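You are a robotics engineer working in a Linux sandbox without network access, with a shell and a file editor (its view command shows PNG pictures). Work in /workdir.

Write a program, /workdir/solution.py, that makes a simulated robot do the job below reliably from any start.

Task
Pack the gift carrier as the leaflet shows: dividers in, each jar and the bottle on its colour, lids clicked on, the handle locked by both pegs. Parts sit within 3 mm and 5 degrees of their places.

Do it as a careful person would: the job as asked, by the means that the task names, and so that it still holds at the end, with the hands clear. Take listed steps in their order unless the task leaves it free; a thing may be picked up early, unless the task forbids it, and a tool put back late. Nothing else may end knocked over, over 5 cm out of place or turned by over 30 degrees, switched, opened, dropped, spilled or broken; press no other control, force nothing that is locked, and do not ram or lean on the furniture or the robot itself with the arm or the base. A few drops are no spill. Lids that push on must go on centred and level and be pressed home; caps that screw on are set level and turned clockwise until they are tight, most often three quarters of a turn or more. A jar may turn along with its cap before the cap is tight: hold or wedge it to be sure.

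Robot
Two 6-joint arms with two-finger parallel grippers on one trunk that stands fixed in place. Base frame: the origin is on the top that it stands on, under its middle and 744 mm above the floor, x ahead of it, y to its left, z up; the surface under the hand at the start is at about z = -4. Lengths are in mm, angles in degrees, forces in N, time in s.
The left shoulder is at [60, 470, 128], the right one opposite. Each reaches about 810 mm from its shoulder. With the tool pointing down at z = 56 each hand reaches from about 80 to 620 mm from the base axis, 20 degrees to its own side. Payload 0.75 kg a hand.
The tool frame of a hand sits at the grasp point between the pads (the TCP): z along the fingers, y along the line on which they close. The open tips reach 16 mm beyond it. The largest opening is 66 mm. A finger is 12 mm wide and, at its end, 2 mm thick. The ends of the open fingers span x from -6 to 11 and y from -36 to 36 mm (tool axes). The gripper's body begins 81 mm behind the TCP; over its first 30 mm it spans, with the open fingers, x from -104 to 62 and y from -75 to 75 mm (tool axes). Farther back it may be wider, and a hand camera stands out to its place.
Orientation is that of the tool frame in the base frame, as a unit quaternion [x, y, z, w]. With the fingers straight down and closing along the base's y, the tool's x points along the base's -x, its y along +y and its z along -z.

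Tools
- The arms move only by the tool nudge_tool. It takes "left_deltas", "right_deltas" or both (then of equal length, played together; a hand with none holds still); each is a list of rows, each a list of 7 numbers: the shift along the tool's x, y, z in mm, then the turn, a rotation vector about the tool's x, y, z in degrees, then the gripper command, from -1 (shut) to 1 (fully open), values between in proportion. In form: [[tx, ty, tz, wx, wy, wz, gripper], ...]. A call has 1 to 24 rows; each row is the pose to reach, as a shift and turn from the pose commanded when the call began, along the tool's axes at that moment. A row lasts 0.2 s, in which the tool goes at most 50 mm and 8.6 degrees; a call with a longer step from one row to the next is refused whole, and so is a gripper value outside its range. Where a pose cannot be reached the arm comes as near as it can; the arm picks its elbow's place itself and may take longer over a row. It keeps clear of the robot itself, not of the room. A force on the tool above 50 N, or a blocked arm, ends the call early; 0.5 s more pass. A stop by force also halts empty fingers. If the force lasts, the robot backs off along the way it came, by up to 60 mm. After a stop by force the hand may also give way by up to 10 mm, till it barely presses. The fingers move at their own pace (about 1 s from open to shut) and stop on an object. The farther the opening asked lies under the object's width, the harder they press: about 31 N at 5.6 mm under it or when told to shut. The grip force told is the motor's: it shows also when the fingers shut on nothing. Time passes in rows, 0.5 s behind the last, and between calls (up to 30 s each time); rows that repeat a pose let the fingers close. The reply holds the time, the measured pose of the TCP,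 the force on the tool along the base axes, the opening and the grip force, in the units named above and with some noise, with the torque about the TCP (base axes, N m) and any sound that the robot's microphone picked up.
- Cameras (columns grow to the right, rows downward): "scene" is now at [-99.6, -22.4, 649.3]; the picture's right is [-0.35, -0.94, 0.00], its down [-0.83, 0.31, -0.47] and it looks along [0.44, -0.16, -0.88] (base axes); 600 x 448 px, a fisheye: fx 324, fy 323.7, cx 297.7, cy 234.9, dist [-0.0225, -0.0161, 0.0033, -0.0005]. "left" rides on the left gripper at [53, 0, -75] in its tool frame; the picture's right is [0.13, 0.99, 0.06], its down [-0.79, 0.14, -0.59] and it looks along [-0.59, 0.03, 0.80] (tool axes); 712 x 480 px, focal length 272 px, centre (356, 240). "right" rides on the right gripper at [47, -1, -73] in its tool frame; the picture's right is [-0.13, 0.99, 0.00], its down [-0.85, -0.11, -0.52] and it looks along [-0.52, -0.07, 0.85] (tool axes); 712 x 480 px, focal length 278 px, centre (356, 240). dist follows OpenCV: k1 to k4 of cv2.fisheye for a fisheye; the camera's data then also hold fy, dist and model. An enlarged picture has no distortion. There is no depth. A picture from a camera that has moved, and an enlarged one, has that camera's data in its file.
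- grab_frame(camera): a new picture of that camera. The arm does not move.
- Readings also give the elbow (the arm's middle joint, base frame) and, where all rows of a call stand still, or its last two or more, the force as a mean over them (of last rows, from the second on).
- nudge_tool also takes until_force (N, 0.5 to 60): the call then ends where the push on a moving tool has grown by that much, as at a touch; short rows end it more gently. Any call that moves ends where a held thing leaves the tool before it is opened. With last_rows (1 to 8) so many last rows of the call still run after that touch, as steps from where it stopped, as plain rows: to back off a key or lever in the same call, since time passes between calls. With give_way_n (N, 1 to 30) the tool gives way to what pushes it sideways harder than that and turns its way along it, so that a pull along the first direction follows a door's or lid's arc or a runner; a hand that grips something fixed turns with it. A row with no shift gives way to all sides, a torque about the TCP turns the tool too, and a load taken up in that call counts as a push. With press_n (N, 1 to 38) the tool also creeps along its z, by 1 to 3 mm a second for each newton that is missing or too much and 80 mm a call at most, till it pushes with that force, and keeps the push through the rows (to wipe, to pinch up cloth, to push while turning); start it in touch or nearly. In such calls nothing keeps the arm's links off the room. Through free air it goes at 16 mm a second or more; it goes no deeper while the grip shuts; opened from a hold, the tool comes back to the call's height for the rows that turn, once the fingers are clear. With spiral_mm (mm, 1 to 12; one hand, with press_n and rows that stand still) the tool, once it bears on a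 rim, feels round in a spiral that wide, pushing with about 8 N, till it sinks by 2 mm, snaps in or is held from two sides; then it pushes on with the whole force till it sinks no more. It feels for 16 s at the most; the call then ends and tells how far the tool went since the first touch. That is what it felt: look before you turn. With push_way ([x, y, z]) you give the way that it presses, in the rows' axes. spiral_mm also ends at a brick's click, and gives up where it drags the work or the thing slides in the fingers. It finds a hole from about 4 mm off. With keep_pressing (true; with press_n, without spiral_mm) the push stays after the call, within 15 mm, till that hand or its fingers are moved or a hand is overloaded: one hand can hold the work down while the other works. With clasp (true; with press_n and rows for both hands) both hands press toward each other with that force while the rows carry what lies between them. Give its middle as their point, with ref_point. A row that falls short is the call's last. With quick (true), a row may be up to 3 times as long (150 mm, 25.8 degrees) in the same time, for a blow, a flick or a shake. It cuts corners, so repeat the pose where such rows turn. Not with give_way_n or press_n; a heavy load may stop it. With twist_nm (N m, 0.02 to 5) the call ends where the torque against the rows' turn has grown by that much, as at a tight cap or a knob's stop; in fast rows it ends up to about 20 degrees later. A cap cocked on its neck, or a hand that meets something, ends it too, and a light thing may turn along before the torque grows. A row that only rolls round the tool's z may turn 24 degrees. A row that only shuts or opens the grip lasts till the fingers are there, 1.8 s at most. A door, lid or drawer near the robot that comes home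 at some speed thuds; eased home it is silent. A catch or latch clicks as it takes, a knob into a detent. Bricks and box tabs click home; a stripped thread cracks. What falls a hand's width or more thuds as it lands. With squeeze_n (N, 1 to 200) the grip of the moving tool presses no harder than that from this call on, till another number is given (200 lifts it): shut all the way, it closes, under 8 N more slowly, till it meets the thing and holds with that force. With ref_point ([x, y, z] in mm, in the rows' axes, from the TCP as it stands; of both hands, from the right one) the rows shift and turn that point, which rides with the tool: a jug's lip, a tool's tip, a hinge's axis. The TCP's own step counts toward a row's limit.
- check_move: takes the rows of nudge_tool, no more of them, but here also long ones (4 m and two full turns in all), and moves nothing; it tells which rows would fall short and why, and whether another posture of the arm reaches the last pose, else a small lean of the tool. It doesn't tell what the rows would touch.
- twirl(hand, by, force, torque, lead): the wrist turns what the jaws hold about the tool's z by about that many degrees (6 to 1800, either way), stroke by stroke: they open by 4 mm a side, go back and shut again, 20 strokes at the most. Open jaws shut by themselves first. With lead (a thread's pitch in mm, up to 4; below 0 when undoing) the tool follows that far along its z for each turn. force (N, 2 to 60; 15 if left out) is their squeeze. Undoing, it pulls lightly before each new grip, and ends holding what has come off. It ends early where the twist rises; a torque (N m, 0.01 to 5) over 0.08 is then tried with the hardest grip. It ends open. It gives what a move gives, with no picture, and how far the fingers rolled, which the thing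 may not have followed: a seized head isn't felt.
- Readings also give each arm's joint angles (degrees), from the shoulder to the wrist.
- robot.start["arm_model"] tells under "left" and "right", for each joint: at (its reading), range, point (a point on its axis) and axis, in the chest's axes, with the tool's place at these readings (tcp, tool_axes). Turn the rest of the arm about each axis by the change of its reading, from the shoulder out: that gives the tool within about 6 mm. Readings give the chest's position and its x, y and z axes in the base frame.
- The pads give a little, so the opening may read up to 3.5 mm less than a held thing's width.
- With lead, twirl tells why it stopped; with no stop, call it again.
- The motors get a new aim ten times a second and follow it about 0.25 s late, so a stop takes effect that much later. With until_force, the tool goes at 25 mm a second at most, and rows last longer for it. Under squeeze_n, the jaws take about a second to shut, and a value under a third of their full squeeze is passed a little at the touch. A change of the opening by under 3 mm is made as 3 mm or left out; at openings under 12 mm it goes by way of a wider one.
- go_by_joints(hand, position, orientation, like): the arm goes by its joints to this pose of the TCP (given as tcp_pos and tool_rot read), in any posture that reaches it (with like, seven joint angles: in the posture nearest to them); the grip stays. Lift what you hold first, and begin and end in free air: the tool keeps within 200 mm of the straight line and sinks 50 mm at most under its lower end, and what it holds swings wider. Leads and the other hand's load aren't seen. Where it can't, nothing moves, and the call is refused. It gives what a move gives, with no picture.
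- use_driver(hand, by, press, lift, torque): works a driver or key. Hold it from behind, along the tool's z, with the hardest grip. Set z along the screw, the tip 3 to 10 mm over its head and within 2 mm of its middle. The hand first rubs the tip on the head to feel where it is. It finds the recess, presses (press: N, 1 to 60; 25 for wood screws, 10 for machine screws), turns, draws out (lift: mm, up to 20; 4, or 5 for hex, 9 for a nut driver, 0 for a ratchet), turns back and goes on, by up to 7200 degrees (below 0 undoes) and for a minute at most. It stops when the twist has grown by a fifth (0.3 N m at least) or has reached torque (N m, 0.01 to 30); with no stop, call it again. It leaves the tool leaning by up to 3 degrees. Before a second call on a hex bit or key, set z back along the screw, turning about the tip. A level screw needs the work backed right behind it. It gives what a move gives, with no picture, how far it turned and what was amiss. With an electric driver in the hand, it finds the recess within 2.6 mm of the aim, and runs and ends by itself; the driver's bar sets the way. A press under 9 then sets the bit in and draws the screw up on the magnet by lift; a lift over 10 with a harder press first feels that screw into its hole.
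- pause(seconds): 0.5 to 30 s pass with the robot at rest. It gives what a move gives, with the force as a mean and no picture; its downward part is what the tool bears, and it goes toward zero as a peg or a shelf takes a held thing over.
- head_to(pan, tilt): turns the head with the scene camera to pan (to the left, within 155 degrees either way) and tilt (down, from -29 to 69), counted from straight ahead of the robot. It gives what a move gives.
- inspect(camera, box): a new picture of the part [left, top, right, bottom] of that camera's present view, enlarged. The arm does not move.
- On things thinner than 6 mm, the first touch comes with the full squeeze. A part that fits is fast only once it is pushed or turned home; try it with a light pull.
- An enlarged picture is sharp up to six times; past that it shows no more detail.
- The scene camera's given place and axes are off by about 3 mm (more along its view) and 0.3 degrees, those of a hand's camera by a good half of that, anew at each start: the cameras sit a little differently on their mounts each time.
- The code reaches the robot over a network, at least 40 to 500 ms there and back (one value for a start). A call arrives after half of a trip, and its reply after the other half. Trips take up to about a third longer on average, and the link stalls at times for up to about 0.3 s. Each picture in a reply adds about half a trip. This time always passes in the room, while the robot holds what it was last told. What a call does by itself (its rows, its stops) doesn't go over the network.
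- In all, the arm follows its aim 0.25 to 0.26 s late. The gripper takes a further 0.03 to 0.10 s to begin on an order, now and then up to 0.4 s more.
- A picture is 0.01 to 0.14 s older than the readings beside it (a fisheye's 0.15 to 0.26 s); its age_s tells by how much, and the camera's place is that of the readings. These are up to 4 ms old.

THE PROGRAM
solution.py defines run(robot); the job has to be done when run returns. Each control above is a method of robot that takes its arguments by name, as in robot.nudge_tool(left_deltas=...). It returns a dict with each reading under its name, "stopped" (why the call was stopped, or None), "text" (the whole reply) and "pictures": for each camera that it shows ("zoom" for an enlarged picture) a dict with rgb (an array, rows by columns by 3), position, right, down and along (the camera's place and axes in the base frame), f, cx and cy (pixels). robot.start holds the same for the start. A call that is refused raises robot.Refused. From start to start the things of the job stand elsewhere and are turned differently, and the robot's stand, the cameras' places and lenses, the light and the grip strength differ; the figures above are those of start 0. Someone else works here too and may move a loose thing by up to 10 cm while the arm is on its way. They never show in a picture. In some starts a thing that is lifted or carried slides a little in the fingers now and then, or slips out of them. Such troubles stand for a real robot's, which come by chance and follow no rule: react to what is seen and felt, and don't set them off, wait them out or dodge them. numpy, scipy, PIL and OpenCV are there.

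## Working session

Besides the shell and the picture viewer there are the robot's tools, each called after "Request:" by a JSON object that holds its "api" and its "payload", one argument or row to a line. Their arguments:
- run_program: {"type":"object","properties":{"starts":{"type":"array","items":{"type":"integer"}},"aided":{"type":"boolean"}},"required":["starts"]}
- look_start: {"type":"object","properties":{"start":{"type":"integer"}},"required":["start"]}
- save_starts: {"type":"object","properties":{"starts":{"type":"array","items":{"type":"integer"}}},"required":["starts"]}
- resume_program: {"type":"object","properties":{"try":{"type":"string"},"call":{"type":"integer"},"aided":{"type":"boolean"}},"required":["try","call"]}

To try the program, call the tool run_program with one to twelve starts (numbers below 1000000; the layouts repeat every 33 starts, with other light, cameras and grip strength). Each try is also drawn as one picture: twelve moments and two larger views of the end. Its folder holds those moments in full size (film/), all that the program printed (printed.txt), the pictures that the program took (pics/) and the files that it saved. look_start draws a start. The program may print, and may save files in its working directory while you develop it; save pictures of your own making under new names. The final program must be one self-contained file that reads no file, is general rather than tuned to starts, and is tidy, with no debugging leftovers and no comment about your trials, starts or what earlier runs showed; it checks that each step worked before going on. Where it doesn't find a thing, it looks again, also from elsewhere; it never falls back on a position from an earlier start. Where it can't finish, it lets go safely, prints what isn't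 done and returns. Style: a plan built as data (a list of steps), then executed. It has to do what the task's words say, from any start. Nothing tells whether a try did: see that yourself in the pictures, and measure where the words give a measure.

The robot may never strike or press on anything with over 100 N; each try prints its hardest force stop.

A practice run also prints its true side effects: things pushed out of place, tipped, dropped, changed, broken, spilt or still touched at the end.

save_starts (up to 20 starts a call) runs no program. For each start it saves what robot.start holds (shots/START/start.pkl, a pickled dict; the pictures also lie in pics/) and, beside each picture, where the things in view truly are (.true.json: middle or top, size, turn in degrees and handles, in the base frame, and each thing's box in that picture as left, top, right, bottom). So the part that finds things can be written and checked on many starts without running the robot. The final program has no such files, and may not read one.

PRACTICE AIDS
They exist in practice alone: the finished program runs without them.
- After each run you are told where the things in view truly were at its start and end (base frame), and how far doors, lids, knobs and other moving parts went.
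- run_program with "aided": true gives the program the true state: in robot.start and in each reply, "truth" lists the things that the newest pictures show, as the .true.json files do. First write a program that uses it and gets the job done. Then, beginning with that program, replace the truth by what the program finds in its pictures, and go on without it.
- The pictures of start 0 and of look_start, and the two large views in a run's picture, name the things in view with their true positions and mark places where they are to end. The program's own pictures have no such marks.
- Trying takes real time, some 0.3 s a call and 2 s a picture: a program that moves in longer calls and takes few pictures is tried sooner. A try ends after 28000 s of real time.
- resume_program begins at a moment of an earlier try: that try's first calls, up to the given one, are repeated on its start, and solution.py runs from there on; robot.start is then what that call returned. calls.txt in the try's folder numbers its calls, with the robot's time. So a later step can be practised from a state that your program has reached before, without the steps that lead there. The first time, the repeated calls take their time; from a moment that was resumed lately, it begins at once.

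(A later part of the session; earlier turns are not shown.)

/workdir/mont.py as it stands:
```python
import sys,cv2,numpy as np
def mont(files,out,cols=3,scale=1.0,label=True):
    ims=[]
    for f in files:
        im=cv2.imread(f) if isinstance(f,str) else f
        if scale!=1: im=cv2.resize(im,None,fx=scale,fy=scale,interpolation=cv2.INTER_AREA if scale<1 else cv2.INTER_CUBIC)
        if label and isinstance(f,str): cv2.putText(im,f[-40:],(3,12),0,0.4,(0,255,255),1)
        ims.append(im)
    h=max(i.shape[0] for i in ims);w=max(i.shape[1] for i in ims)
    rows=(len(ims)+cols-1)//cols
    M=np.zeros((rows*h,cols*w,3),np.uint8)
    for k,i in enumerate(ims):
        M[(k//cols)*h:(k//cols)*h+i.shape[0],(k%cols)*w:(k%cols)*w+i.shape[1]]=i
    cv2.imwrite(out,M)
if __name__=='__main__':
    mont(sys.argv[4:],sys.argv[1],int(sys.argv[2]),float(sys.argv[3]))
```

View /workdir/tmp/m.png

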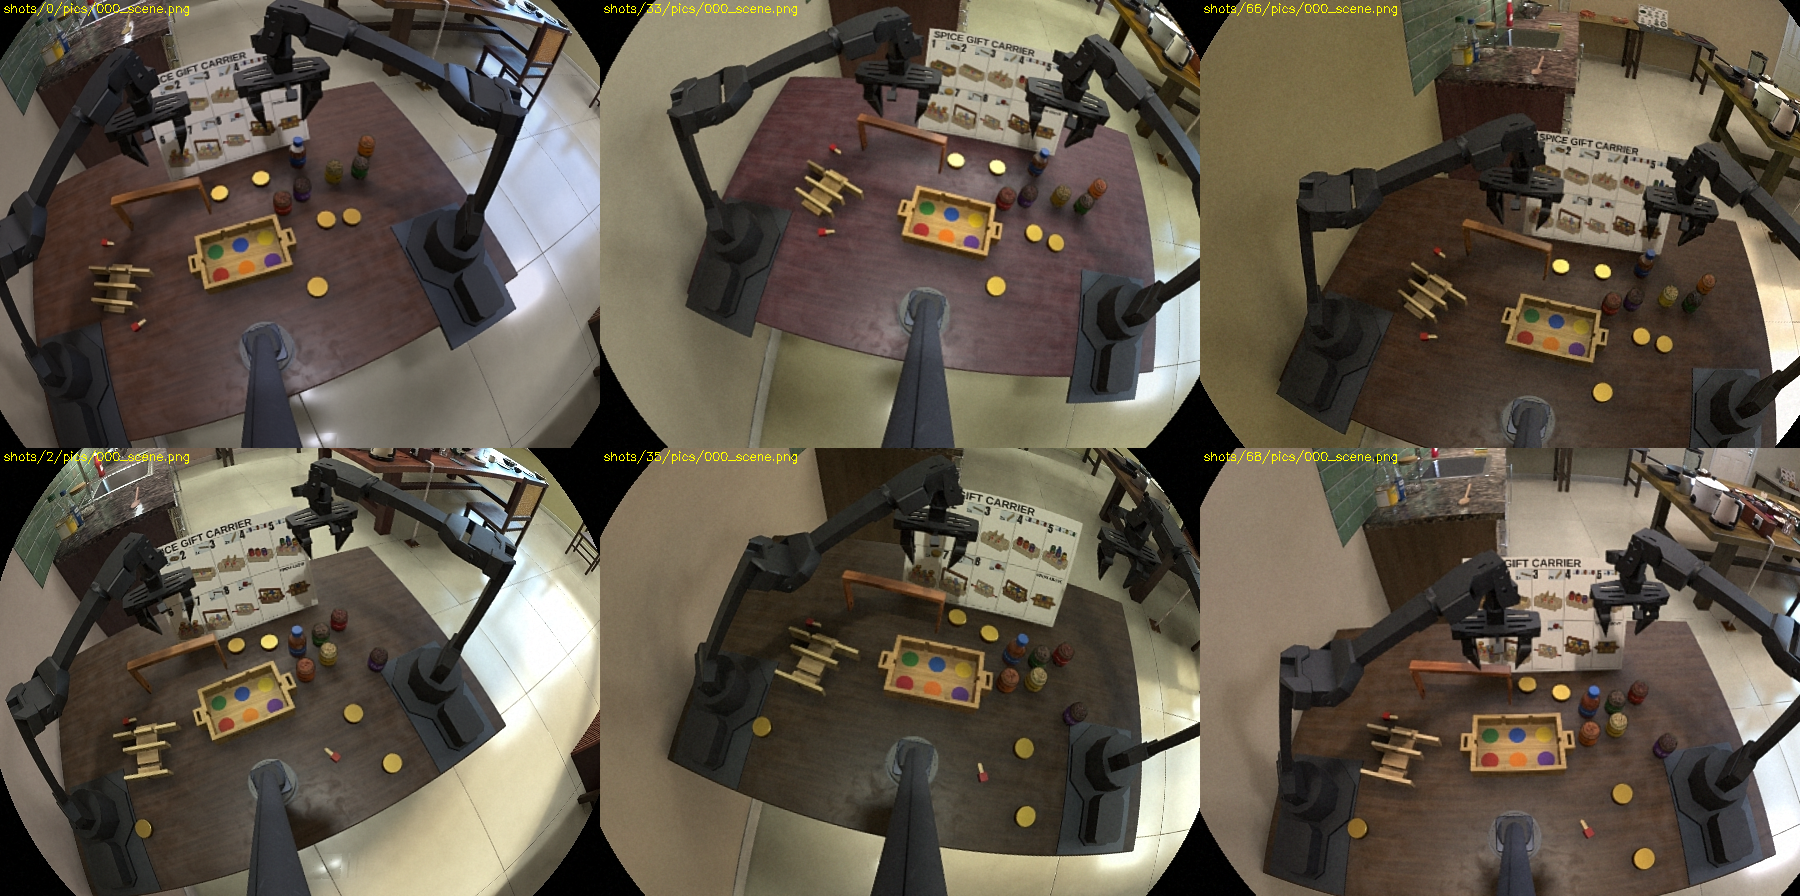

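```bash
cd /workdir; mkdir -p exp; cat > exp/lib0.py <<'E'
import numpy as np, pickle, time
from scipy.spatial.transform import Rotation as Ro
def rx(a): return Ro.from_euler('x',a,degrees=True).as_matrix()
def ry(a): return Ro.from_euler('y',a,degrees=True).as_matrix()
def rz(a): return Ro.from_euler('z',a,degrees=True).as_matrix()
def pose(R,p):
    T=np.eye(4);T[:3,:3]=R;T[:3,3]=p;return T
inv=np.linalg.inv
def rv(R): return Ro.from_matrix(R[:3,:3]).as_rotvec(degrees=True)
def ex(v): return Ro.from_rotvec(v,degrees=True).as_matrix()
def down(yaw,tilt=0): return rz(yaw)@ry(180-tilt)
def proj(p,X):
    d=np.array(X,float)-p['position']; c=np.array([d@p['right'],d@p['down'],d@p['along']])
    if p.get('model')=='fisheye':
        r=np.hypot(c[0],c[1]); th=np.arctan2(r,c[2]); k=p['dist']
        t=th*(1+k[0]*th**2+k[1]*th**4+k[2]*th**6+k[3]*th**8)
        return np.array([p['cx']+p['f']*t*c[0]/r,p['cy']+p['fy']*t*c[1]/r])
    return np.array([p['cx']+p['f']*c[0]/c[2],p['cy']+p['f']*c[1]/c[2]])
LOG=[]
def log(kind,**k):
    LOG.append(dict(kind=kind,**k)); 
def save(): pickle.dump(LOG,open('log.pkl','wb'))
def slim(r): return {k:v for k,v in r.items() if k not in('pictures',)}
class Arm:
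    def __init__(s,robot,side):
        s.robot=robot;s.side=side;s.r=robot.start;s.cmd=s.read();s.grip=1.0
    def read(s): return pose(Ro.from_quat(s.r[s.side+'_tool_rot']).as_matrix(),s.r[s.side+'_tcp_pos'])
    def joints(s,T):
        s.r=s.robot.go_by_joints(hand=s.side,position=T[:3,3].tolist(),orientation=Ro.from_matrix(T[:3,:3]).as_quat().tolist())
        s.cmd=s.read() if s.r['stopped'] else T.copy()
        log('joints',side=s.side,cmd=s.cmd,r=slim(s.r))
    def rows(s,Ts,**k):
        for i in range(0,len(Ts),24):
            rows=[]
            for T in Ts[i:i+24]:
                D=inv(s.cmd)@T; rows.append([*D[:3,3],*rv(D),s.grip])
            s.r=s.robot.nudge_tool(**{s.side+'_deltas':np.array(rows).tolist()},**k)
            s.cmd=s.read() if s.r['stopped'] else T.copy()
            log('move',side=s.side,cmd=T.copy(),r=slim(s.r),k=k)
            if s.r['stopped']: print('STOP',s.r['stopped']);break
        return s.r
    def line(s,T,v=40,w=8,hold=0,**k):
        A=s.cmd;d=T[:3,3]-A[:3,3];a=rv(A[:3,:3].T@T[:3,:3])
        n=int(max(1,np.ceil(np.linalg.norm(d)/v),np.ceil(np.linalg.norm(a)/w)))
        return s.rows([pose(A[:3,:3]@ex(a*i/n),A[:3,3]+d*i/n) for i in range(1,n+1)]+[T]*hold,**k)
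    def err(s):
        M=s.read();return np.round(M[:3,3]-s.cmd[:3,3],1),np.round(rv(M[:3,:3]@s.cmd[:3,:3].T),1)
def pic(robot,cam,box=None,tag=None,**k):
    r=robot.grab_frame(camera=cam) if box is None else robot.inspect(camera=cam,box=[int(b) for b in box])
    p=r['pictures'][cam if box is None else 'zoom']
    log('pic',cam=cam,p=p,r=slim(r),tag=tag,**k)
    return p
def thing(robot,name): return [t for t in robot.start['truth'] if t['name']==name]
E
cat > exp/e1.py <<'E'
def run(robot):
    t0=time.time()
    A={s:Arm(robot,s) for s in('left','right')}
    park={'left':pose(down(0),[330,440,280]),'right':pose(down(0),[330,-500,280])}
    for s in A: A[s].joints(park[s])
    c=np.array(thing(robot,'gift carrier')[0]['centre'])
    robot.head_to(pan=0,tilt=62)
    S=pic(robot,'scene')
    print(LOG[-1]['r']['text'])
    for dy,h in[(0,60),(60,34),(-60,34)]:
        u=proj(S,c+[0,dy,0]);pic(robot,'scene',[u[0]-h,u[1]-h,u[0]+h,u[1]+h],tag='car')
    rng=np.random.default_rng(1)
    for s,sg in(('right',-1),('left',1)):
        a=A[s]
        for i in range(26):
            ang=[-50,-30,-10,10,30,50,70,90,110,130,150,130,110,90,70,50,30,10,30,60,90,120,100,80,60,90][i]*-sg
            dist=rng.uniform(0,50) if (abs(ang)<45 or ang*sg>0 or i%3==0 or abs(ang)>125) else rng.uniform(50,230)
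            p=c-rz(ang)@[dist,0,0]+[0,sg*20,0];p[2]=rng.uniform(140,190)
            if np.hypot(p[0]-60,p[1]-470*sg)<300: p[:2]=(p[:2]+c[:2])/2
            tilt=rng.uniform(0,20) if dist<60 and abs(ang+90*sg)<50 else rng.uniform(-10,5)
            a.line(pose(down(ang,tilt)@rx(rng.uniform(-8,8)),p),hold=2)
            print(s,i,*a.err(),a.r[s+'_joint angles'],a.r[s+'_force'])
            pic(robot,s,tag='kin',q=a.r[s+'_joint angles'],read=a.read())
        T=pose(down(-90*sg),c+[0,sg*30,0]);T[2,3]=150;a.line(T);T[2,3]=85;a.line(T,hold=2)
        for ax in range(3):
            for d in [1,1,1,1,2,2,-1,-1,-1,-1,-2,-2]:
                T=a.cmd.copy();T[ax,3]+=d;a.line(T,hold=1)
                print(s,'step',ax,d,*a.err(),a.r[s+'_force'],a.r['t'])
                if s=='right': pic(robot,s,tag='step',q=a.r[s+'_joint angles'],read=a.read(),cmd=a.cmd)
        for i in range(5):
            a.r=robot.pause(seconds=2);print('pause',*a.err(),a.r[s+'_force'])
        T=a.cmd.copy();T[2,3]=200;a.line(T)
        a.line(park[s])
    save();print('real',time.time()-t0)
E
cat exp/lib0.py exp/e1.py > solution.py
```

```text
(no output)
```

Request:
{"api": "run_program", "payload": {
  "starts": [0,33,7],
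  "aided": true
}}

```text
start 0: the program ran to its end; ended at 221 s after 237 calls; force stops 0; side effects: none; picture: runs/005_start0/film.png
truly, at the start (base frame, mm): gift carrier middle [211.0, -16.0, 17.0], turned -93.0 degrees; long divider middle [268.0, 279.0, 16.0], turned 70.0 degrees; short divider middle [231.0, 292.0, 16.0], turned 71.0 degrees; short divider middle [195.0, 306.0, 16.0], turned -111.0 degrees; star anise jar middle [299.0, -139.0, 26.0], turned -97.0 degrees; cinnamon jar middle [398.0, -411.0, 26.0], turned -76.0 degrees; clove jar middle [320.0, -195.0, 26.0], turned -51.0 degrees; cardamom jar middle [336.0, -359.0, 26.0], turned -23.0 degrees; coriander jar middle [343.0, -289.0, 26.0], turned -42.0 degrees; fish sauce bottle middle [424.0, -223.0, 42.0], turned -48.0 degrees; carrying handle middle [378.0, 134.0, 57.0], turned -98.0 degrees; locking peg middle [133.0, 255.0, 4.0], turned 108.0 degrees; locking peg middle [365.0, 312.0, 4.0], turned 64.0 degrees; jar lid middle [89.0, -142.0, 3.0], turned -64.0 degrees; jar lid middle [233.0, -222.0, 3.0], turned 32.0 degrees; jar lid middle [220.0, -282.0, 3.0], turned 111.0 degrees
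truly, at the end (base frame, mm): gift carrier middle [211.0, -16.0, 17.0], turned -93.0 degrees; long divider middle [268.0, 279.0, 16.0], turned 70.0 degrees; short divider middle [231.0, 292.0, 16.0], turned 71.0 degrees; short divider middle [195.0, 306.0, 16.0], turned -111.0 degrees; star anise jar middle [299.0, -139.0, 26.0], turned -97.0 degrees; cinnamon jar middle [398.0, -411.0, 26.0], turned -76.0 degrees; clove jar middle [320.0, -195.0, 26.0], turned -51.0 degrees; cardamom jar middle [336.0, -359.0, 26.0], turned -23.0 degrees; coriander jar middle [343.0, -289.0, 26.0], turned -42.0 degrees; fish sauce bottle middle [424.0, -223.0, 42.0], turned -48.0 degrees; carrying handle middle [378.0, 134.0, 57.0], turned -98.0 degrees; locking peg middle [133.0, 255.0, 4.0], turned 108.0 degrees; locking peg middle [365.0, 312.0, 4.0], turned 64.0 degrees; jar lid middle [89.0, -142.0, 3.0], turned -64.0 degrees; jar lid middle [233.0, -222.0, 3.0], turned 32.0 degrees; jar lid middle [220.0, -282.0, 3.0], turned 111.0 degrees
ft step 0 -1 [-0.5  2.3 -5.9] [1.  0.2 0.2] [-1.3, 3.2, 0.5] 175.7
left step 0 -1 [ 0.5  2.3 -5.9] [1.  0.2 0.2] [0.3, -1.5, 1.6] 176.7
left step 0 -1 [ 0.7  2.2 -5.8] [1.  0.2 0.2] [0.2, 1.1, 0.6] 177.6
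left step 0 -1 [ 1.7  2.2 -5.8] [1.  0.2 0.2] [1.1, 0.2, 1.6] 178.6
left step 0 -2 [ 0.7  2.4 -6.8] [ 1.2  0.2 -0. ] [1.6, -3.7, 1.2] 179.6
left step 0 -2 [ 0.8  2.7 -7.8] [ 1.4  0.4 -0. ] [1.4, -4.0, 1.7] 180.6
left step 1 1 [ 0.5  1.9 -8.5] [ 1.4  0.4 -0. ] [2.4, -3.6, 1.2] 181.6
left step 1 1 [ 0.3  1.3 -9. ] [ 1.5  0.4 -0. ] [1.5, -4.0, -0.1] 182.5
left step 1 1 [  0.3   1.6 -11.1] [ 1.6  0.5 -0. ] [0.7, -5.0, 0.8] 183.5
left step 1 1 [ -0.4   2.2 -13.2] [ 2.   0.6 -0. ] [0.9, -6.3, -0.1] 184.5
left step 1 2 [ -1.3   2.8 -15.9] [ 2.2  0.6 -0. ] [1.6, -8.0, -1.1] 185.5
left step 1 2 [ -1.6   2.5 -15.9] [ 2.2  0.6 -0. ] [2.0, -7.8, -0.9] 186.4
left step 1 -1 [ -1.6   3.5 -15.9] [ 2.2  0.6 -0. ] [0.7, -2.5, -0.9] 187.4
left step 1 -1 [ -1.6   4.5 -15.9] [ 2.2  0.6 -0. ] [0.3, -2.3, -2.1] 188.4
left step 1 -1 [ -1.6   5.5 -15.9] [ 2.2  0.6 -0. ] [0.2, 0.6, -2.5] 189.4
left step 1 -1 [ -1.4   5.  -14.1] [ 2.   0.6 -0. ] [-0.3, 1.9, -1.8] 190.4
left step 1 -2 [ -0.7   4.8 -10.9] [ 1.7  0.6 -0. ] [-1.0, 4.8, -2.2] 191.3
left step 1 -2 [-0.3  4.6 -8.4] [ 1.4  0.4 -0. ] [-1.7, 5.9, -0.7] 192.3
left step 2 1 [-0.1  4.5 -8.1] [ 1.4  0.4 -0. ] [-1.8, 6.3, -0.7] 193.3
left step 2 1 [-0.1  4.5 -9.1] [ 1.4  0.4 -0. ] [-2.4, 5.2, -1.2] 194.3
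left step 2 1 [-0.1  4.5 -9.6] [ 1.5  0.4 -0. ] [-1.5, 5.4, -1.1] 195.3
left step 2 1 [ -0.3   4.7 -10.6] [ 1.5  0.4 -0. ] [-0.9, 5.3, -1.5] 196.2
left step 2 2 [ -0.3   4.9 -11.5] [ 1.5  0.4 -0. ] [-1.2, 4.9, -1.6] 197.2
left step 2 2 [ -0.2   4.9 -12.5] [ 1.6  0.5 -0. ] [-1.4, 4.3, -3.0] 198.2
left step 2 -1 [ -0.2   4.9 -11.5] [ 1.6  0.5 -0. ] [-0.8, 3.2, -0.3] 199.2
left step 2 -1 [ -0.2   4.9 -10.4] [ 1.6  0.5 -0. ] [-0.6, 3.4, -1.5] 200.2
left step 2 -1 [-0.2  4.9 -9.4] [ 1.6  0.5 -0. ] [0.2, 2.1, -0.2] 201.1
left step 2 -1 [-0.1  4.6 -8.5] [ 1.5  0.4 -0. ] [-0.2, 1.3, -0.7] 202.1
left step 2 -2 [ 0.3  3.6 -6.5] [ 1.3  0.3 -0. ] [0.1, 1.9, 0.0] 203.1
left step 2 -2 [ 0.5  2.5 -5.3] [ 1.1  0.3 -0. ] [-0.4, 2.0, 1.0] 204.1
pause [ 0.5  2.5 -5.3] [ 1.1  0.3 -0. ] [-1.1, 3.1, 0.8]
pause [ 0.5  2.5 -5.3] [ 1.1  0.3 -0. ] [-0.4, 3.1, 1.4]
pause [ 0.5  2.5 -5.3] [ 1.1  0.3 -0. ] [-1.5, 3.1, 1.3]
pause [ 0.5  2.5 -5.3] [ 1.1  0.3 -0. ] [-1.1, 1.8, 1.3]
pause [ 0.5  2.5 -5.3] [ 1.1  0.3 -0. ] [-0.9, 2.9, 1.6]
real 139.55106687545776

start 33: the program ran to its end; ended at 287 s after 237 calls; force stops 0; side effects: none; picture: runs/005_start33/film.png
truly, at the start (base frame, mm): gift carrier middle [211.0, -16.0, 17.0], turned -93.0 degrees; long divider middle [268.0, 279.0, 16.0], turned 70.0 degrees; short divider middle [231.0, 292.0, 16.0], turned 71.0 degrees; short divider middle [195.0, 306.0, 16.0], turned -111.0 degrees; star anise jar middle [299.0, -139.0, 26.0], turned -97.0 degrees; cinnamon jar middle [398.0, -411.0, 26.0], turned -76.0 degrees; clove jar middle [320.0, -195.0, 26.0], turned -51.0 degrees; cardamom jar middle [336.0, -359.0, 26.0], turned -23.0 degrees; coriander jar middle [343.0, -289.0, 26.0], turned -42.0 degrees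; fish sauce bottle middle [424.0, -223.0, 42.0], turned -48.0 degrees; carrying handle middle [378.0, 134.0, 57.0], turned -98.0 degrees; locking peg middle [133.0, 255.0, 4.0], turned 108.0 degrees; locking peg middle [365.0, 312.0, 4.0], turned 64.0 degrees; jar lid middle [89.0, -142.0, 3.0], turned -64.0 degrees; jar lid middle [233.0, -222.0, 3.0], turned 32.0 degrees; jar lid middle [220.0, -282.0, 3.0], turned 111.0 degrees
truly, at the end (base frame, mm): gift carrier middle [211.0, -16.0, 17.0], turned -93.0 degrees; long divider middle [268.0, 279.0, 16.0], turned 70.0 degrees; short divider middle [231.0, 292.0, 16.0], turned 71.0 degrees; short divider middle [195.0, 306.0, 16.0], turned -111.0 degrees; star anise jar middle [299.0, -139.0, 26.0], turned -97.0 degrees; cinnamon jar middle [398.0, -411.0, 26.0], turned -76.0 degrees; clove jar middle [320.0, -195.0, 26.0], turned -51.0 degrees; cardamom jar middle [336.0, -359.0, 26.0], turned -23.0 degrees; coriander jar middle [343.0, -289.0, 26.0], turned -42.0 degrees; fish sauce bottle middle [424.0, -223.0, 42.0], turned -48.0 degrees; carrying handle middle [378.0, 134.0, 57.0], turned -98.0 degrees; locking peg middle [133.0, 255.0, 4.0], turned 108.0 degrees; locking peg middle [365.0, 312.0, 4.0], turned 64.0 degrees; jar lid middle [89.0, -142.0, 3.0], turned -64.0 degrees; jar lid middle [233.0, -222.0, 3.0], turned 32.0 degrees; jar lid middle [220.0, -282.0, 3.0], turned 111.0 degrees
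 [-1.5  3.1 -4.8] [0.9 0.1 0.2] [-0.4, 3.2, 0.7] 231.1
left step 0 -1 [-0.5  3.1 -4.9] [0.9 0.1 0.2] [-1.1, 1.3, 1.4] 232.3
left step 0 -1 [ 0.6  2.9 -4.9] [0.9 0.1 0.2] [0.4, -1.0, 2.1] 233.6
left step 0 -1 [ 1.6  2.9 -4.9] [0.9 0.1 0.2] [0.4, -0.9, 1.3] 234.8
left step 0 -1 [ 1.9  2.7 -4.9] [0.8 0.2 0.2] [-0.6, -0.8, 1.5] 236.0
left step 0 -2 [ 1.9  2.7 -6.3] [0.9 0.1 0.2] [0.8, -2.2, 1.7] 237.3
left step 0 -2 [ 1.7  2.3 -6.6] [ 1.1  0.1 -0. ] [1.0, -3.7, 0.8] 238.5
left step 1 1 [ 1.   2.6 -8.6] [1.2 0.2 0.2] [2.5, -4.3, 1.0] 239.8
left step 1 1 [ 0.9  2.  -9.1] [1.3 0.2 0.2] [1.6, -3.9, 1.1] 241.0
left step 1 1 [  0.5   2.5 -11. ] [1.5 0.3 0.2] [1.9, -5.3, 1.5] 242.2
left step 1 1 [  0.1   2.7 -13.4] [1.7 0.4 0.2] [2.2, -6.2, 0.5] 243.4
left step 1 2 [ -0.6   2.7 -16.1] [1.9 0.5 0.2] [2.6, -7.7, -0.4] 244.6
left step 1 2 [ -1.2   2.2 -16. ] [1.9 0.5 0.2] [2.5, -8.2, -0.2] 245.8
left step 1 -1 [ -1.2   3.2 -16. ] [1.9 0.5 0.2] [2.5, -6.4, -1.1] 247.0
left step 1 -1 [ -1.2   4.2 -16. ] [ 1.9  0.5 -0. ] [0.4, -0.5, -2.2] 248.3
left step 1 -1 [ -1.1   5.  -15.8] [1.9 0.5 0.2] [-0.2, 1.0, -3.4] 249.5
left step 1 -1 [ -1.1   6.  -15.8] [1.9 0.5 0.2] [0.2, 2.6, -1.9] 250.7
left step 1 -2 [ -0.4   5.  -12.3] [1.5 0.2 0.2] [-1.0, 3.9, -1.1] 251.9
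left step 1 -2 [ 0.5  4.9 -8.8] [1.1 0.2 0.2] [-1.3, 5.5, -1.0] 253.1
left step 2 1 [ 0.7  4.6 -8.6] [1.1 0.2 0.2] [-2.4, 6.2, -1.2] 254.3
left step 2 1 [ 0.   4.6 -9. ] [ 1.2  0.2 -0. ] [-1.3, 4.5, 0.0] 255.5
left step 2 1 [ 0.   4.6 -9.7] [ 1.3  0.2 -0. ] [-1.4, 5.7, -2.0] 256.7
left step 2 1 [  0.1   4.5 -10.7] [ 1.3  0.2 -0. ] [-1.3, 4.1, -1.3] 258.0
left step 2 2 [  0.    4.9 -12.2] [ 1.4  0.2 -0. ] [-1.0, 3.1, -1.1] 259.2
left step 2 2 [ -0.5   5.5 -13.8] [ 1.6  0.3 -0. ] [-0.4, 4.0, -2.1] 260.4
left step 2 -1 [ -0.5   5.5 -12.8] [ 1.6  0.3 -0. ] [-1.5, 4.6, -0.9] 261.6
left step 2 -1 [  0.    4.5 -10.8] [ 1.5  0.3 -0. ] [-1.5, 4.0, -1.0] 262.9
left step 2 -1 [ 0.   4.5 -9.8] [ 1.5  0.3 -0. ] [-0.6, 1.5, 0.3] 264.0
left step 2 -1 [ 0.1  4.1 -8.8] [ 1.3  0.3 -0. ] [-1.1, 0.9, 1.0] 265.3
left step 2 -2 [ 0.3  3.4 -6.5] [ 1.1  0.2 -0. ] [-0.2, -0.1, 0.9] 266.5
left step 2 -2 [ 0.8  2.2 -5.1] [0.6 0.  0.1] [0.7, -2.7, 1.5] 267.6
pause [ 0.8  2.2 -5.2] [0.6 0.  0.1] [0.2, -2.5, 2.3]
pause [ 0.8  2.2 -5.2] [0.6 0.  0.1] [0.2, -3.0, 2.0]
pause [ 0.8  2.2 -5.2] [0.6 0.  0.1] [0.6, -1.9, 1.7]
pause [ 0.8  2.2 -5.2] [0.6 0.  0.1] [1.2, -2.8, 2.3]
pause [ 0.8  2.2 -5.2] [0.6 0.  0.1] [0.5, -1.2, 1.8]
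real 163.9380054473877

start 7: the program ran to its end; ended at 259 s after 237 calls; force stops 0; side effects: none; picture: runs/005_start7/film.png
truly, at the start (base frame, mm): gift carrier middle [261.0, -2.0, 11.0], turned -93.0 degrees; long divider middle [233.0, 274.0, 10.0], turned 54.0 degrees; short divider middle [203.0, 296.0, 10.0], turned 54.0 degrees; short divider middle [173.0, 317.0, 10.0], turned 54.0 degrees; star anise jar middle [345.0, -402.0, 19.0], turned 146.0 degrees; cinnamon jar middle [314.0, -230.0, 19.0], turned -133.0 degrees; clove jar middle [279.0, -320.0, 19.0], turned -20.0 degrees; cardamom jar middle [469.0, -202.0, 19.0], turned -11.0 degrees; coriander jar middle [367.0, -202.0, 19.0], turned -170.0 degrees; fish sauce bottle middle [445.0, -329.0, 34.0], turned -74.0 degrees; carrying handle middle [397.0, 128.0, 49.0], turned -88.0 degrees; locking peg middle [154.0, -222.0, -2.0], turned -78.0 degrees; locking peg middle [453.0, -136.0, -2.0], turned -80.0 degrees; jar lid middle [258.0, 476.0, -2.0], turned -107.0 degrees; jar lid middle [224.0, -219.0, -2.0], turned 162.0 degrees; jar lid middle [114.0, -278.0, -2.0], turned -58.0 degrees
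truly, at the end (base frame, mm): gift carrier middle [261.0, -2.0, 11.0], turned -93.0 degrees; long divider middle [233.0, 274.0, 10.0], turned 54.0 degrees; short divider middle [203.0, 296.0, 10.0], turned 54.0 degrees; short divider middle [173.0, 317.0, 10.0], turned 54.0 degrees; star anise jar middle [345.0, -402.0, 19.0], turned 146.0 degrees; cinnamon jar middle [314.0, -230.0, 19.0], turned -133.0 degrees; clove jar middle [279.0, -320.0, 19.0], turned -20.0 degrees; cardamom jar middle [469.0, -202.0, 19.0], turned -11.0 degrees; coriander jar middle [367.0, -202.0, 19.0], turned -170.0 degrees; fish sauce bottle middle [445.0, -329.0, 34.0], turned -74.0 degrees; carrying handle middle [397.0, 128.0, 49.0], turned -88.0 degrees; locking peg middle [154.0, -222.0, -2.0], turned -78.0 degrees; locking peg middle [453.0, -136.0, -2.0], turned -80.0 degrees; jar lid middle [258.0, 476.0, -2.0], turned -107.0 degrees; jar lid middle [224.0, -219.0, -2.0], turned 162.0 degrees; jar lid middle [114.0, -278.0, -2.0], turned -58.0 degrees
p 0 -1 [-1.5  3.6 -7.9] [ 1.1  0.3 -0. ] [-3.4, 5.2, 0.3] 208.2
left step 0 -1 [-0.5  3.6 -7.9] [ 1.1  0.3 -0. ] [-1.5, 4.0, -1.1] 209.3
left step 0 -1 [ 0.5  3.6 -7.9] [ 1.1  0.3 -0. ] [-1.3, 3.0, 0.6] 210.4
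left step 0 -1 [ 1.1  3.4 -7.9] [ 1.1  0.3 -0. ] [0.3, 0.6, 1.3] 211.5
left step 0 -2 [ 1.6  3.  -7.9] [ 1.1  0.3 -0. ] [1.6, -3.2, 0.4] 212.6
left step 0 -2 [ 1.1  2.5 -9.3] [ 1.2  0.2 -0. ] [1.4, -3.0, 0.8] 213.8
left step 1 1 [  0.9   2.2 -10.4] [ 1.3  0.3 -0. ] [1.9, -3.8, 1.8] 214.9
left step 1 1 [ -0.2   3.1 -13. ] [ 1.6  0.5 -0. ] [2.6, -4.7, -0.1] 216.0
left step 1 1 [ -0.2   2.7 -14.3] [ 1.7  0.6 -0. ] [2.6, -5.3, 0.1] 217.1
left step 1 1 [ -0.2   1.7 -14.3] [ 1.7  0.6 -0. ] [3.3, -6.0, 0.3] 218.2
left step 1 2 [ -1.4   2.5 -18.2] [ 2.1  0.8 -0. ] [3.5, -6.2, -0.8] 219.3
left step 1 2 [ -1.8   2.3 -17.6] [ 2.   0.7 -0. ] [3.0, -7.6, 0.3] 220.4
left step 1 -1 [ -1.8   3.3 -17.7] [ 2.   0.7 -0. ] [1.7, -5.5, -0.7] 221.6
left step 1 -1 [ -1.8   4.3 -17.7] [ 2.   0.7 -0. ] [1.7, -2.8, -2.1] 222.7
left step 1 -1 [ -1.3   4.4 -16. ] [ 1.9  0.7 -0. ] [-1.2, 1.3, -1.8] 223.8
left step 1 -1 [ -1.3   5.4 -16. ] [ 1.9  0.7 -0. ] [-0.2, 1.6, -2.6] 224.9
left step 1 -2 [ -0.5   5.1 -12.9] [ 1.5  0.5 -0. ] [-1.6, 3.3, -1.1] 226.0
left step 1 -2 [ 0.7  4.7 -9.4] [ 1.1  0.3 -0. ] [-2.2, 5.4, -0.5] 227.1
left step 2 1 [ 0.6  4.4 -9.6] [ 1.1  0.3 -0. ] [-1.4, 3.8, -0.4] 228.2
left step 2 1 [  0.4   4.8 -10.4] [ 1.2  0.4 -0. ] [-2.7, 4.7, -0.6] 229.3
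left step 2 1 [  0.7   4.2 -10.5] [ 1.2  0.2 -0. ] [-2.0, 5.3, -0.9] 230.5
left step 2 1 [  0.2   4.5 -11.5] [ 1.4  0.4 -0. ] [-0.9, 3.5, -1.1] 231.6
left step 2 2 [ -0.1   5.  -12.7] [ 1.5  0.5 -0. ] [-1.2, 3.2, -1.5] 232.7
left step 2 2 [ -0.3   4.9 -13.3] [ 1.6  0.5 -0. ] [-0.8, 3.6, -1.9] 233.8
left step 2 -1 [ -0.3   4.9 -12.3] [ 1.6  0.5 -0. ] [-0.6, 0.9, -0.4] 234.9
left step 2 -1 [ -0.3   4.9 -11.3] [ 1.6  0.5 -0. ] [-0.2, 1.5, -0.2] 236.0
left step 2 -1 [ -0.2   4.7 -10.3] [ 1.5  0.5 -0. ] [-0.1, 0.4, -0.2] 237.2
left step 2 -1 [ 0.3  4.2 -9.3] [1.4 0.4 0.2] [0.9, -0.3, 0.8] 238.2
left step 2 -2 [ 0.7  3.1 -7.1] [1.1 0.3 0.2] [1.1, -1.4, 1.2] 239.3
left step 2 -2 [ 1.1  2.3 -5. ] [0.8 0.2 0.2] [-0.5, -0.9, 2.7] 240.5
pause [ 1.1  2.3 -5. ] [0.8 0.2 0.2] [0.2, -1.7, 1.7]
pause [ 1.1  2.3 -5. ] [0.8 0.2 0.2] [1.2, -1.8, 2.0]
pause [ 1.1  2.3 -5. ] [0.8 0.2 0.2] [0.5, -0.8, 1.2]
pause [ 1.1  2.3 -5. ] [0.8 0.2 0.2] [0.2, -1.9, 1.8]
pause [ 1.1  2.3 -5.1] [0.8 0.2 0.2] [0.1, -0.7, 1.0]
real 149.53999710083008
```

```bash
cd /workdir; cat > kin.py <<'E'
import numpy as np
from scipy.spatial.transform import Rotation as Ro
def rx(a):
    c,s=np.cos(np.radians(a)),np.sin(np.radians(a)); return np.array([[1,0,0],[0,c,-s],[0,s,c]])
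def ry(a):
    c,s=np.cos(np.radians(a)),np.sin(np.radians(a)); return np.array([[c,0,s],[0,1,0],[-s,0,c]])
def rz(a):
    c,s=np.cos(np.radians(a)),np.sin(np.radians(a)); return np.array([[c,-s,0],[s,c,0],[0,0,1]])
def pose(R,p):
    T=np.eye(4);T[:3,:3]=R;T[:3,3]=p;return T
inv=np.linalg.inv
def rv(R): return Ro.from_matrix(R[:3,:3]).as_rotvec(degrees=True)
def ex(v): return Ro.from_rotvec(v,degrees=True).as_matrix()
SH={'left':np.array([60,470,128.]),'right':np.array([60,-470,128.])}
TOOL=199.7
def canon(side,q):
    s=-1 if side=='left' else 1
    return np.array([s*q[0],q[1],q[3],s*q[4],q[5],s*q[6]])
def fk(side,q,full=False):
    R1=rz(q[0]);R2=R1@ry(q[1]);el=SH[side]+R2@[60,0,300]
    R3=R2@ry(q[2]);w=el+R3@[0,0,300];R4=R3@rz(q[3]);R5=R4@ry(q[4]);R6=R5@rz(q[5])
    T=pose(R6,w+R6[:,2]*TOOL)
    if full: return T,np.array([SH[side],SH[side],el,w,w,w]),np.array([R1[:,2],R1[:,1],R1[:,1],R3[:,2],R4[:,1],R5[:,2]])
    return T
def ik(side,T):
    w=T[:3,3]-T[:3,2]*TOOL-SH[side]
    q0=np.degrees(np.arctan2(w[1],w[0]));r=np.hypot(w[0],w[1]);d=np.linalg.norm(w);a=np.hypot(60,300);b=300
    A=np.degrees(np.arccos(np.clip((a*a+d*d-b*b)/(2*a*d),-1,1)));B=np.degrees(np.arccos(np.clip((a*a+b*b-d*d)/(2*a*b),-1,1)))
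    k=np.degrees(np.arctan2(60,300))
    q1=np.degrees(np.arctan2(r,w[2]))-A-k;q2=180-B+k
    M=(rz(q0)@ry(q1+q2)).T@T[:3,:3]
    return np.array([q0,q1,q2,*np.degrees([np.arctan2(M[1,2],M[0,2]),np.arccos(np.clip(M[2,2],-1,1)),np.arctan2(M[2,1],-M[2,0])])])
def jac(side,q):
    T,P,A=fk(side,q,True)
    return np.vstack([np.cross(A,T[:3,3]-P).T*np.pi/180,A.T])
def read(r,s): return pose(Ro.from_quat(r[s+'_tool_rot']).as_matrix(),r[s+'_tcp_pos'])
E
cat > t2.py <<'E'
from kin import *
import pickle,sys
np.set_printoptions(precision=2,suppress=True,linewidth=200,floatmode='fixed',sign=' ')
L=pickle.load(open(sys.argv[1]+'/log.pkl','rb'))
prev=None;n=0
for e in L:
    if e['kind']=='move' and e['side']=='right':
        s=e['side'];r=e['r'];qr=canon(s,r[s+'_joint angles']);q=ik(s,read(r,s));qc=ik(s,e['cmd']);n+=1
        if prev is not None and (n<10 or n>27): print(n,np.round(q-prev,2) if n>28 else np.round(q-prev).astype(int),'lag',qc-q,'rd',np.abs(q-qr).max().round(2))
        prev=q
E
python3 t2.py runs/005_start0; head -30 runs/005_start0/printed.txt | cut -c1-200 | head -5
```

```text
2 [  5  -3  11 -13 -10 -15] lag [ 0.09 -2.00  0.23 -0.15 -0.50 -0.12] rd 0.1
3 [  1   0   4   1  -3 -19] lag [ 0.20 -1.72  0.04  0.01 -0.26 -0.37] rd 0.15
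4 [ -4   0  -6   6   8 -25] lag [-0.24 -1.96 -0.62  0.27  0.30 -0.21] rd 0.13
5 [ -2   0   1   2  -2 -22] lag [-0.24 -0.57 -0.10  0.31 -0.11 -0.14] rd 0.21
6 [ 11 -10  18 -12  -4  -8] lag [-0.02 -1.58 -0.14 -0.27 -0.06 -0.25] rd 0.22
7 [-10  -7   4   9 -15 -32] lag [-0.05 -1.47  0.07  0.35 -0.51 -0.30] rd 0.13
8 [ -4   4  -8   1  19 -23] lag [-0.33 -0.33 -0.70 -0.14  0.09 -0.40] rd 0.17
9 [ -8 -12  17  -9 -14 -27] lag [-0.13 -1.32 -0.31 -0.17  0.06 -0.07] rd 0.1
28 [  0   3   7   0 -10   0] lag [-0.11 -0.67  0.38  0.34 -0.37 -0.14] rd 0.11
29 [ 0.00  0.00  0.00  0.00  0.00  0.00] lag [-0.23 -0.61  0.29  0.34 -0.33 -0.26] rd 0.11
30 [-0.06  0.05 -0.02 -0.00 -0.03 -0.06] lag [-0.29 -0.60  0.21  0.34 -0.27 -0.32] rd 0.09
31 [-0.07  0.00  0.02 -0.00 -0.02 -0.07] lag [-0.34 -0.54  0.09  0.34 -0.21 -0.37] rd 0.11
32 [-0.22 -0.01  0.05 -0.00 -0.05 -0.14] lag [-0.24 -0.47 -0.06  0.34 -0.13 -0.35] rd 0.16
33 [-0.19  0.01  0.02 -0.00 -0.03 -0.19] lag [-0.29 -0.36 -0.28  0.35 -0.02 -0.40] rd 0.18
34 [-0.17  0.08 -0.09 -0.11  0.06 -0.14] lag [-0.35 -0.31 -0.39  0.46  0.00 -0.51] rd 0.15
35 [-0.04  0.00  0.05 -0.00 -0.06 -0.04] lag [-0.19 -0.38 -0.34  0.46  0.02 -0.34] rd 0.14
36 [ 0.00  0.00  0.00  0.00  0.00  0.00] lag [-0.07 -0.45 -0.24  0.46 -0.02 -0.22] rd 0.14
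37 [ 0.00  0.00  0.00  0.00  0.00  0.00] lag [ 0.05 -0.51 -0.14  0.46 -0.05 -0.11] rd 0.14
38 [ 0.02 -0.02  0.07  0.00 -0.05  0.10] lag [ 0.15 -0.56 -0.11  0.46 -0.04 -0.09] rd 0.11
39 [ 0.14 -0.00  0.13  0.10  0.08  0.19] lag [ 0.24 -0.68 -0.04  0.35 -0.20 -0.04] rd 0.14
40 [ 0.38 -0.05  0.12  0.00 -0.07  0.21] lag [ 0.11 -0.75  0.04  0.35 -0.20 -0.01] rd 0.15
41 [ 0.00  0.00  0.00  0.00  0.00  0.00] lag [ 0.15 -0.58 -0.23  0.35 -0.10  0.03] rd 0.15
42 [ 0.01 -0.01  0.01  0.00 -0.00  0.01] lag [ 0.18 -0.40 -0.52  0.35  0.00  0.06] rd 0.16
43 [ 0.06  0.04 -0.02  0.00 -0.02  0.06] lag [ 0.16 -0.27 -0.77  0.35  0.12  0.05] rd 0.14
44 [ 0.07  0.21 -0.29  0.00  0.08  0.07] lag [ 0.13 -0.31 -0.75  0.34  0.14  0.01] rd 0.15
45 [ 0.09  0.40 -0.57  0.00  0.17  0.09] lag [ 0.12 -0.36 -0.74  0.34  0.18  0.01] rd 0.18
46 [ 0.13  0.38 -0.48  0.00  0.09  0.13] lag [ 0.07 -0.40 -0.82  0.34  0.30 -0.04] rd 0.2
47 [ 0.02  0.06 -0.10 -0.06  0.19  0.03] lag [ 0.01 -0.63 -0.44  0.40  0.00 -0.12] rd 0.11
48 [ 0.00  0.00  0.00  0.00  0.00  0.00] lag [-0.03 -0.81 -0.16  0.40 -0.10 -0.16] rd 0.11
49 [-0.04  0.01  0.22  0.10 -0.03 -0.07] lag [-0.03 -1.00 -0.11  0.29 -0.18 -0.13] rd 0.12
50 [ 0.05 -0.00  0.02 -0.11  0.03  0.08] lag [-0.12 -1.17  0.15  0.40 -0.31 -0.26] rd 0.12
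51 [-0.04 -0.05  0.62  0.05 -0.21 -0.05] lag [-0.17 -1.46  0.08  0.35 -0.31 -0.29] rd 0.18
52 [ 0.02  0.04  0.60 -0.06 -0.23  0.05] lag [-0.28 -1.85  0.03  0.41 -0.28 -0.42] rd 0.16
53 [-0.00 -0.01  0.04 -0.00 -0.03 -0.16] lag [-0.28 -1.90 -0.11  0.42 -0.09 -0.26] rd 0.2
54 [ 0.00  0.00  0.00  0.00  0.00  0.00] lag [-0.28 -1.96 -0.21  0.42  0.08 -0.26] rd 0.2
55 [-0.02  0.02 -0.05  0.05  0.13 -0.04] lag [-0.26 -2.05 -0.26  0.37  0.11 -0.22] rd 0.15
56 [-0.01 -0.12 -0.01 -0.00  0.13 -0.01] lag [-0.25 -1.99 -0.36  0.37  0.15 -0.21] rd 0.14
57 [-0.01 -0.14  0.06 -0.00  0.33  0.08] lag [-0.24 -1.98 -0.63  0.37  0.15 -0.29] rd 0.2
58 [ 0.00 -0.18  0.05  0.00  0.13  0.00] lag [-0.25 -1.92 -0.88  0.37  0.35 -0.29] rd 0.25
59 [ 0.00  0.00  0.00  0.00  0.00  0.00] lag [-0.25 -1.86 -0.78  0.37  0.18 -0.29] rd 0.25
60 [ 0.00  0.00 -0.05  0.00  0.04  0.00] lag [-0.25 -1.80 -0.63  0.37 -0.03 -0.29] rd 0.2
61 [ 0.00  0.00  0.00  0.00  0.00  0.00] lag [-0.25 -1.74 -0.52  0.37 -0.20 -0.29] rd 0.2
62 [-0.01  0.08 -0.13 -0.00  0.05 -0.01] lag [-0.24 -1.76 -0.29  0.37 -0.41 -0.28] rd 0.1
63 [ 0.03  0.04 -0.10  0.00 -0.20 -0.06] lag [-0.27 -1.68  0.02  0.36 -0.54 -0.23] rd 0.08
64 [-0.05 -0.05  0.15  0.06 -0.51 -0.07] lag [-0.22 -1.50  0.07  0.31 -0.36 -0.16] rd 0.14
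65 [ -0.04  -3.16 -16.41  -0.04  20.24   0.02] lag [-0.18 -2.05 -0.17  0.35 -0.23 -0.18] rd 0.11
66 [-76.42 -36.17  27.11   0.39   7.30  13.47] lag [-0.50  0.10 -1.25 -0.04  0.46 -0.39] rd 0.14
taken
right 0 [ 1.  -1.5 -5.5] [-1.   0.1  0.2] [69.1, 25.4, 0.0, 63.7, 10.0, 94.2, 118.9] [-2.4, -6.2, -2.7]
right 1 [  0.2   0.  -15. ] [-2.1  0.8 -0.2] [73.8, 22.5, 0.0, 74.5, -2.5, 84.4, 104.2] [2.4, 7.8, 0.5]
right 2 [  1.5  -1.  -13.5] [-1.9  0.5 -0.6] [74.6, 22.3, 0.0, 78.3, -1.4, 81.7, 85.4] [2.7, 6.3, 0.4]
right 3 [ -0.9   0.4 -18.7] [-2.3  0.5  0. ] [70.6, 22.0, 0.0, 72.8, 4.9, 89.6, 60.4] [0.4, 2.9, -1.5]
```

```bash
cd /workdir; cat > t3.py <<'E'
import pickle,sys,cv2
from mont import mont
L=pickle.load(open('runs/005_start33/log.pkl','rb'))
P=[e['p']['rgb'][:,:,::-1].copy() for e in L if e['kind']=='pic']
mont([P[i] for i in [2,3,4,10,18,32]],'tmp/m.png',3,0.9)
E
python3 t3.py
```

```text
(no output)
```

View /workdir/tmp/m.png

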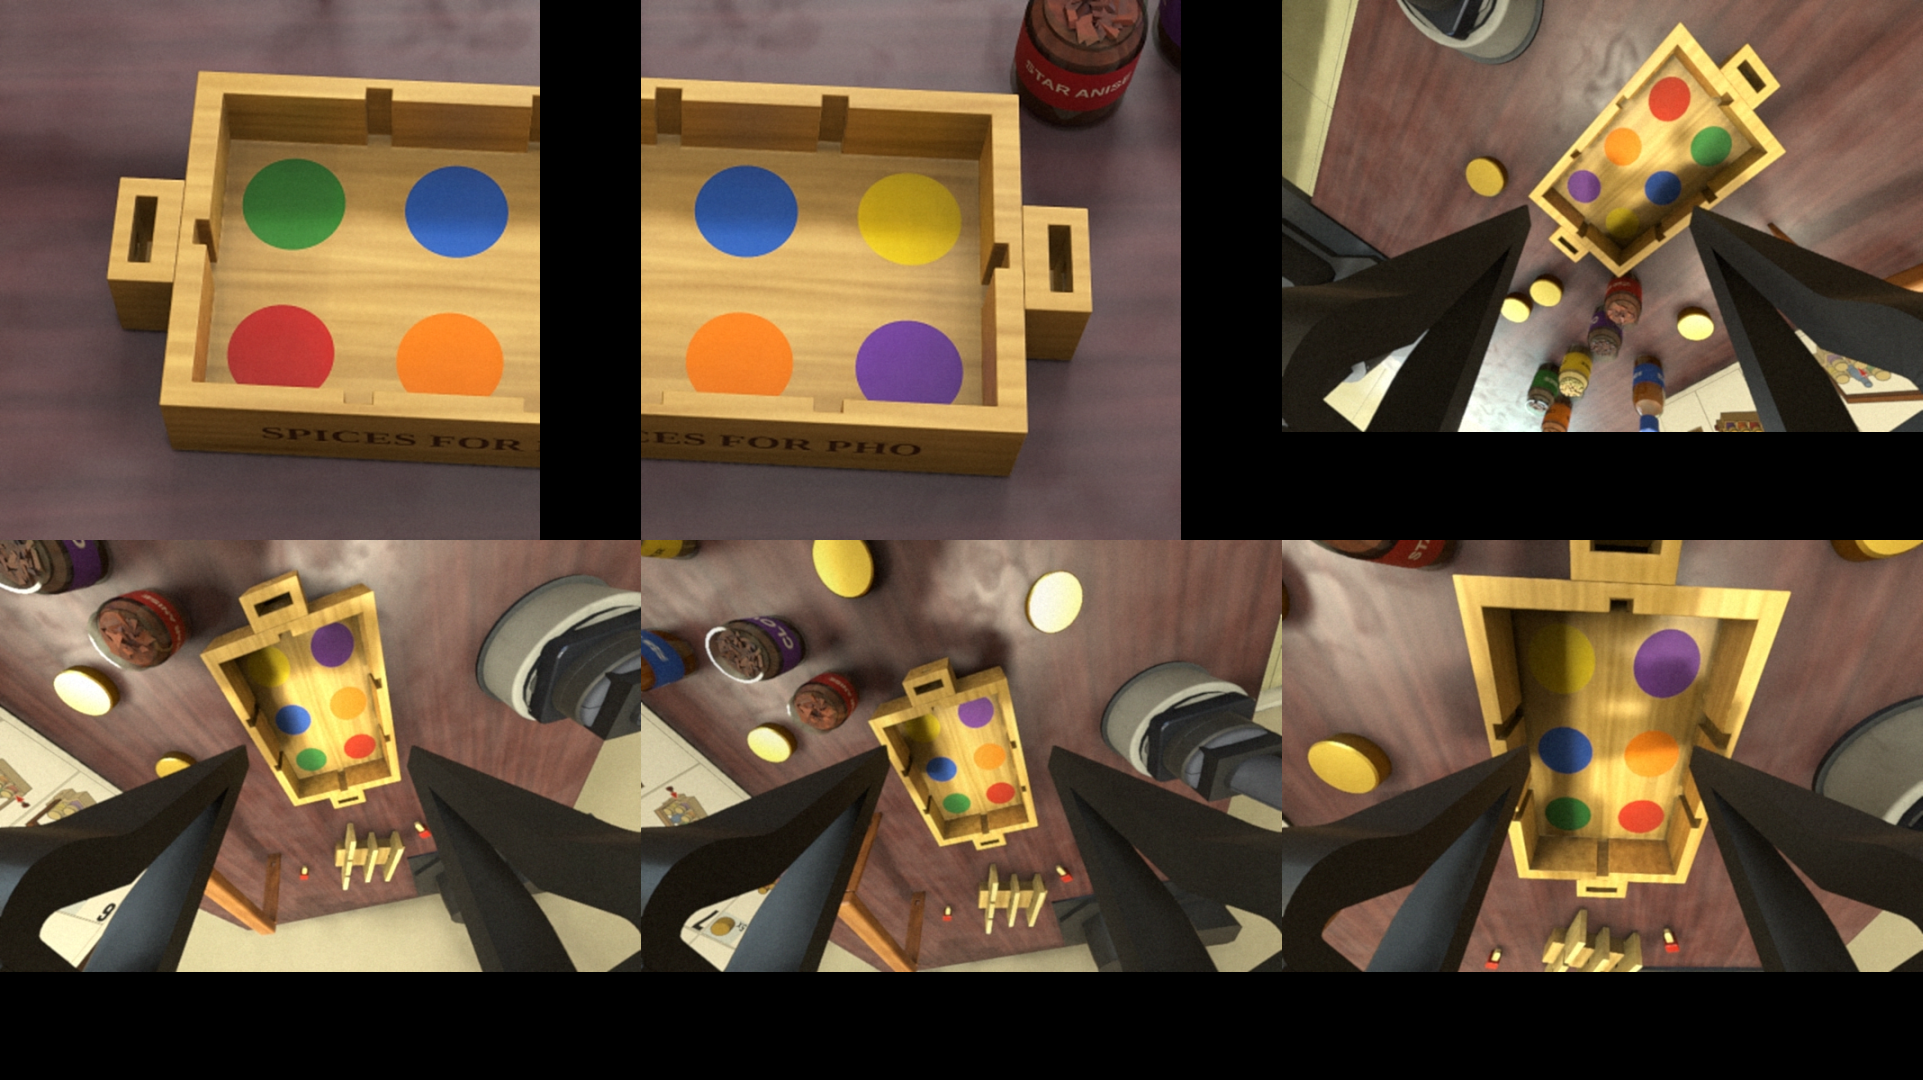

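```bash
cd /workdir; cat >> util.py <<'E'
def plane_view(p,O,U,V,ur,vr,res=0.2,grid=10):
    us=np.arange(ur[0],ur[1],res);vs=np.arange(vr[1],vr[0],-res)
    X=np.array(O,float)+us[None,:,None]*np.array(U,float)+vs[:,None,None]*np.array(V,float)
    uv=proj(p,X).astype(np.float32)
    o=cv2.remap(p['rgb'],uv[...,0],uv[...,1],cv2.INTER_CUBIC)[:,:,::-1].copy()
    if grid:
        for u in np.arange(np.ceil(ur[0]/grid)*grid,ur[1],grid):
            cv2.putText(o,'%d'%u,(int((u-ur[0])/res)-8,10),0,0.35,(255,255,255))
            for v in np.arange(np.ceil(vr[0]/grid)*grid,vr[1],grid):
                cv2.drawMarker(o,(int(round((u-ur[0])/res)),int(round((vr[1]-v)/res))),(255,255,0),0,4)
        for v in np.arange(np.ceil(vr[0]/grid)*grid,vr[1],grid): cv2.putText(o,'%d'%v,(0,int((vr[1]-v)/res)+4),0,0.35,(255,255,255))
    return o
E
cat > t4.py <<'E'
from util import *
from kin import *
L=pickle.load(open('runs/005_start33/log.pkl','rb'))
P=[e['p'] for e in L if e['kind']=='pic']
R=rz(-92.7)*233/238
cv2.imwrite('tmp/m.png',plane_view(P[1],[211,-16,39],R[:,0],R[:,1],(-130,130),(-80,80)))
E
python3 t4.py
```

```text
(no output)
```

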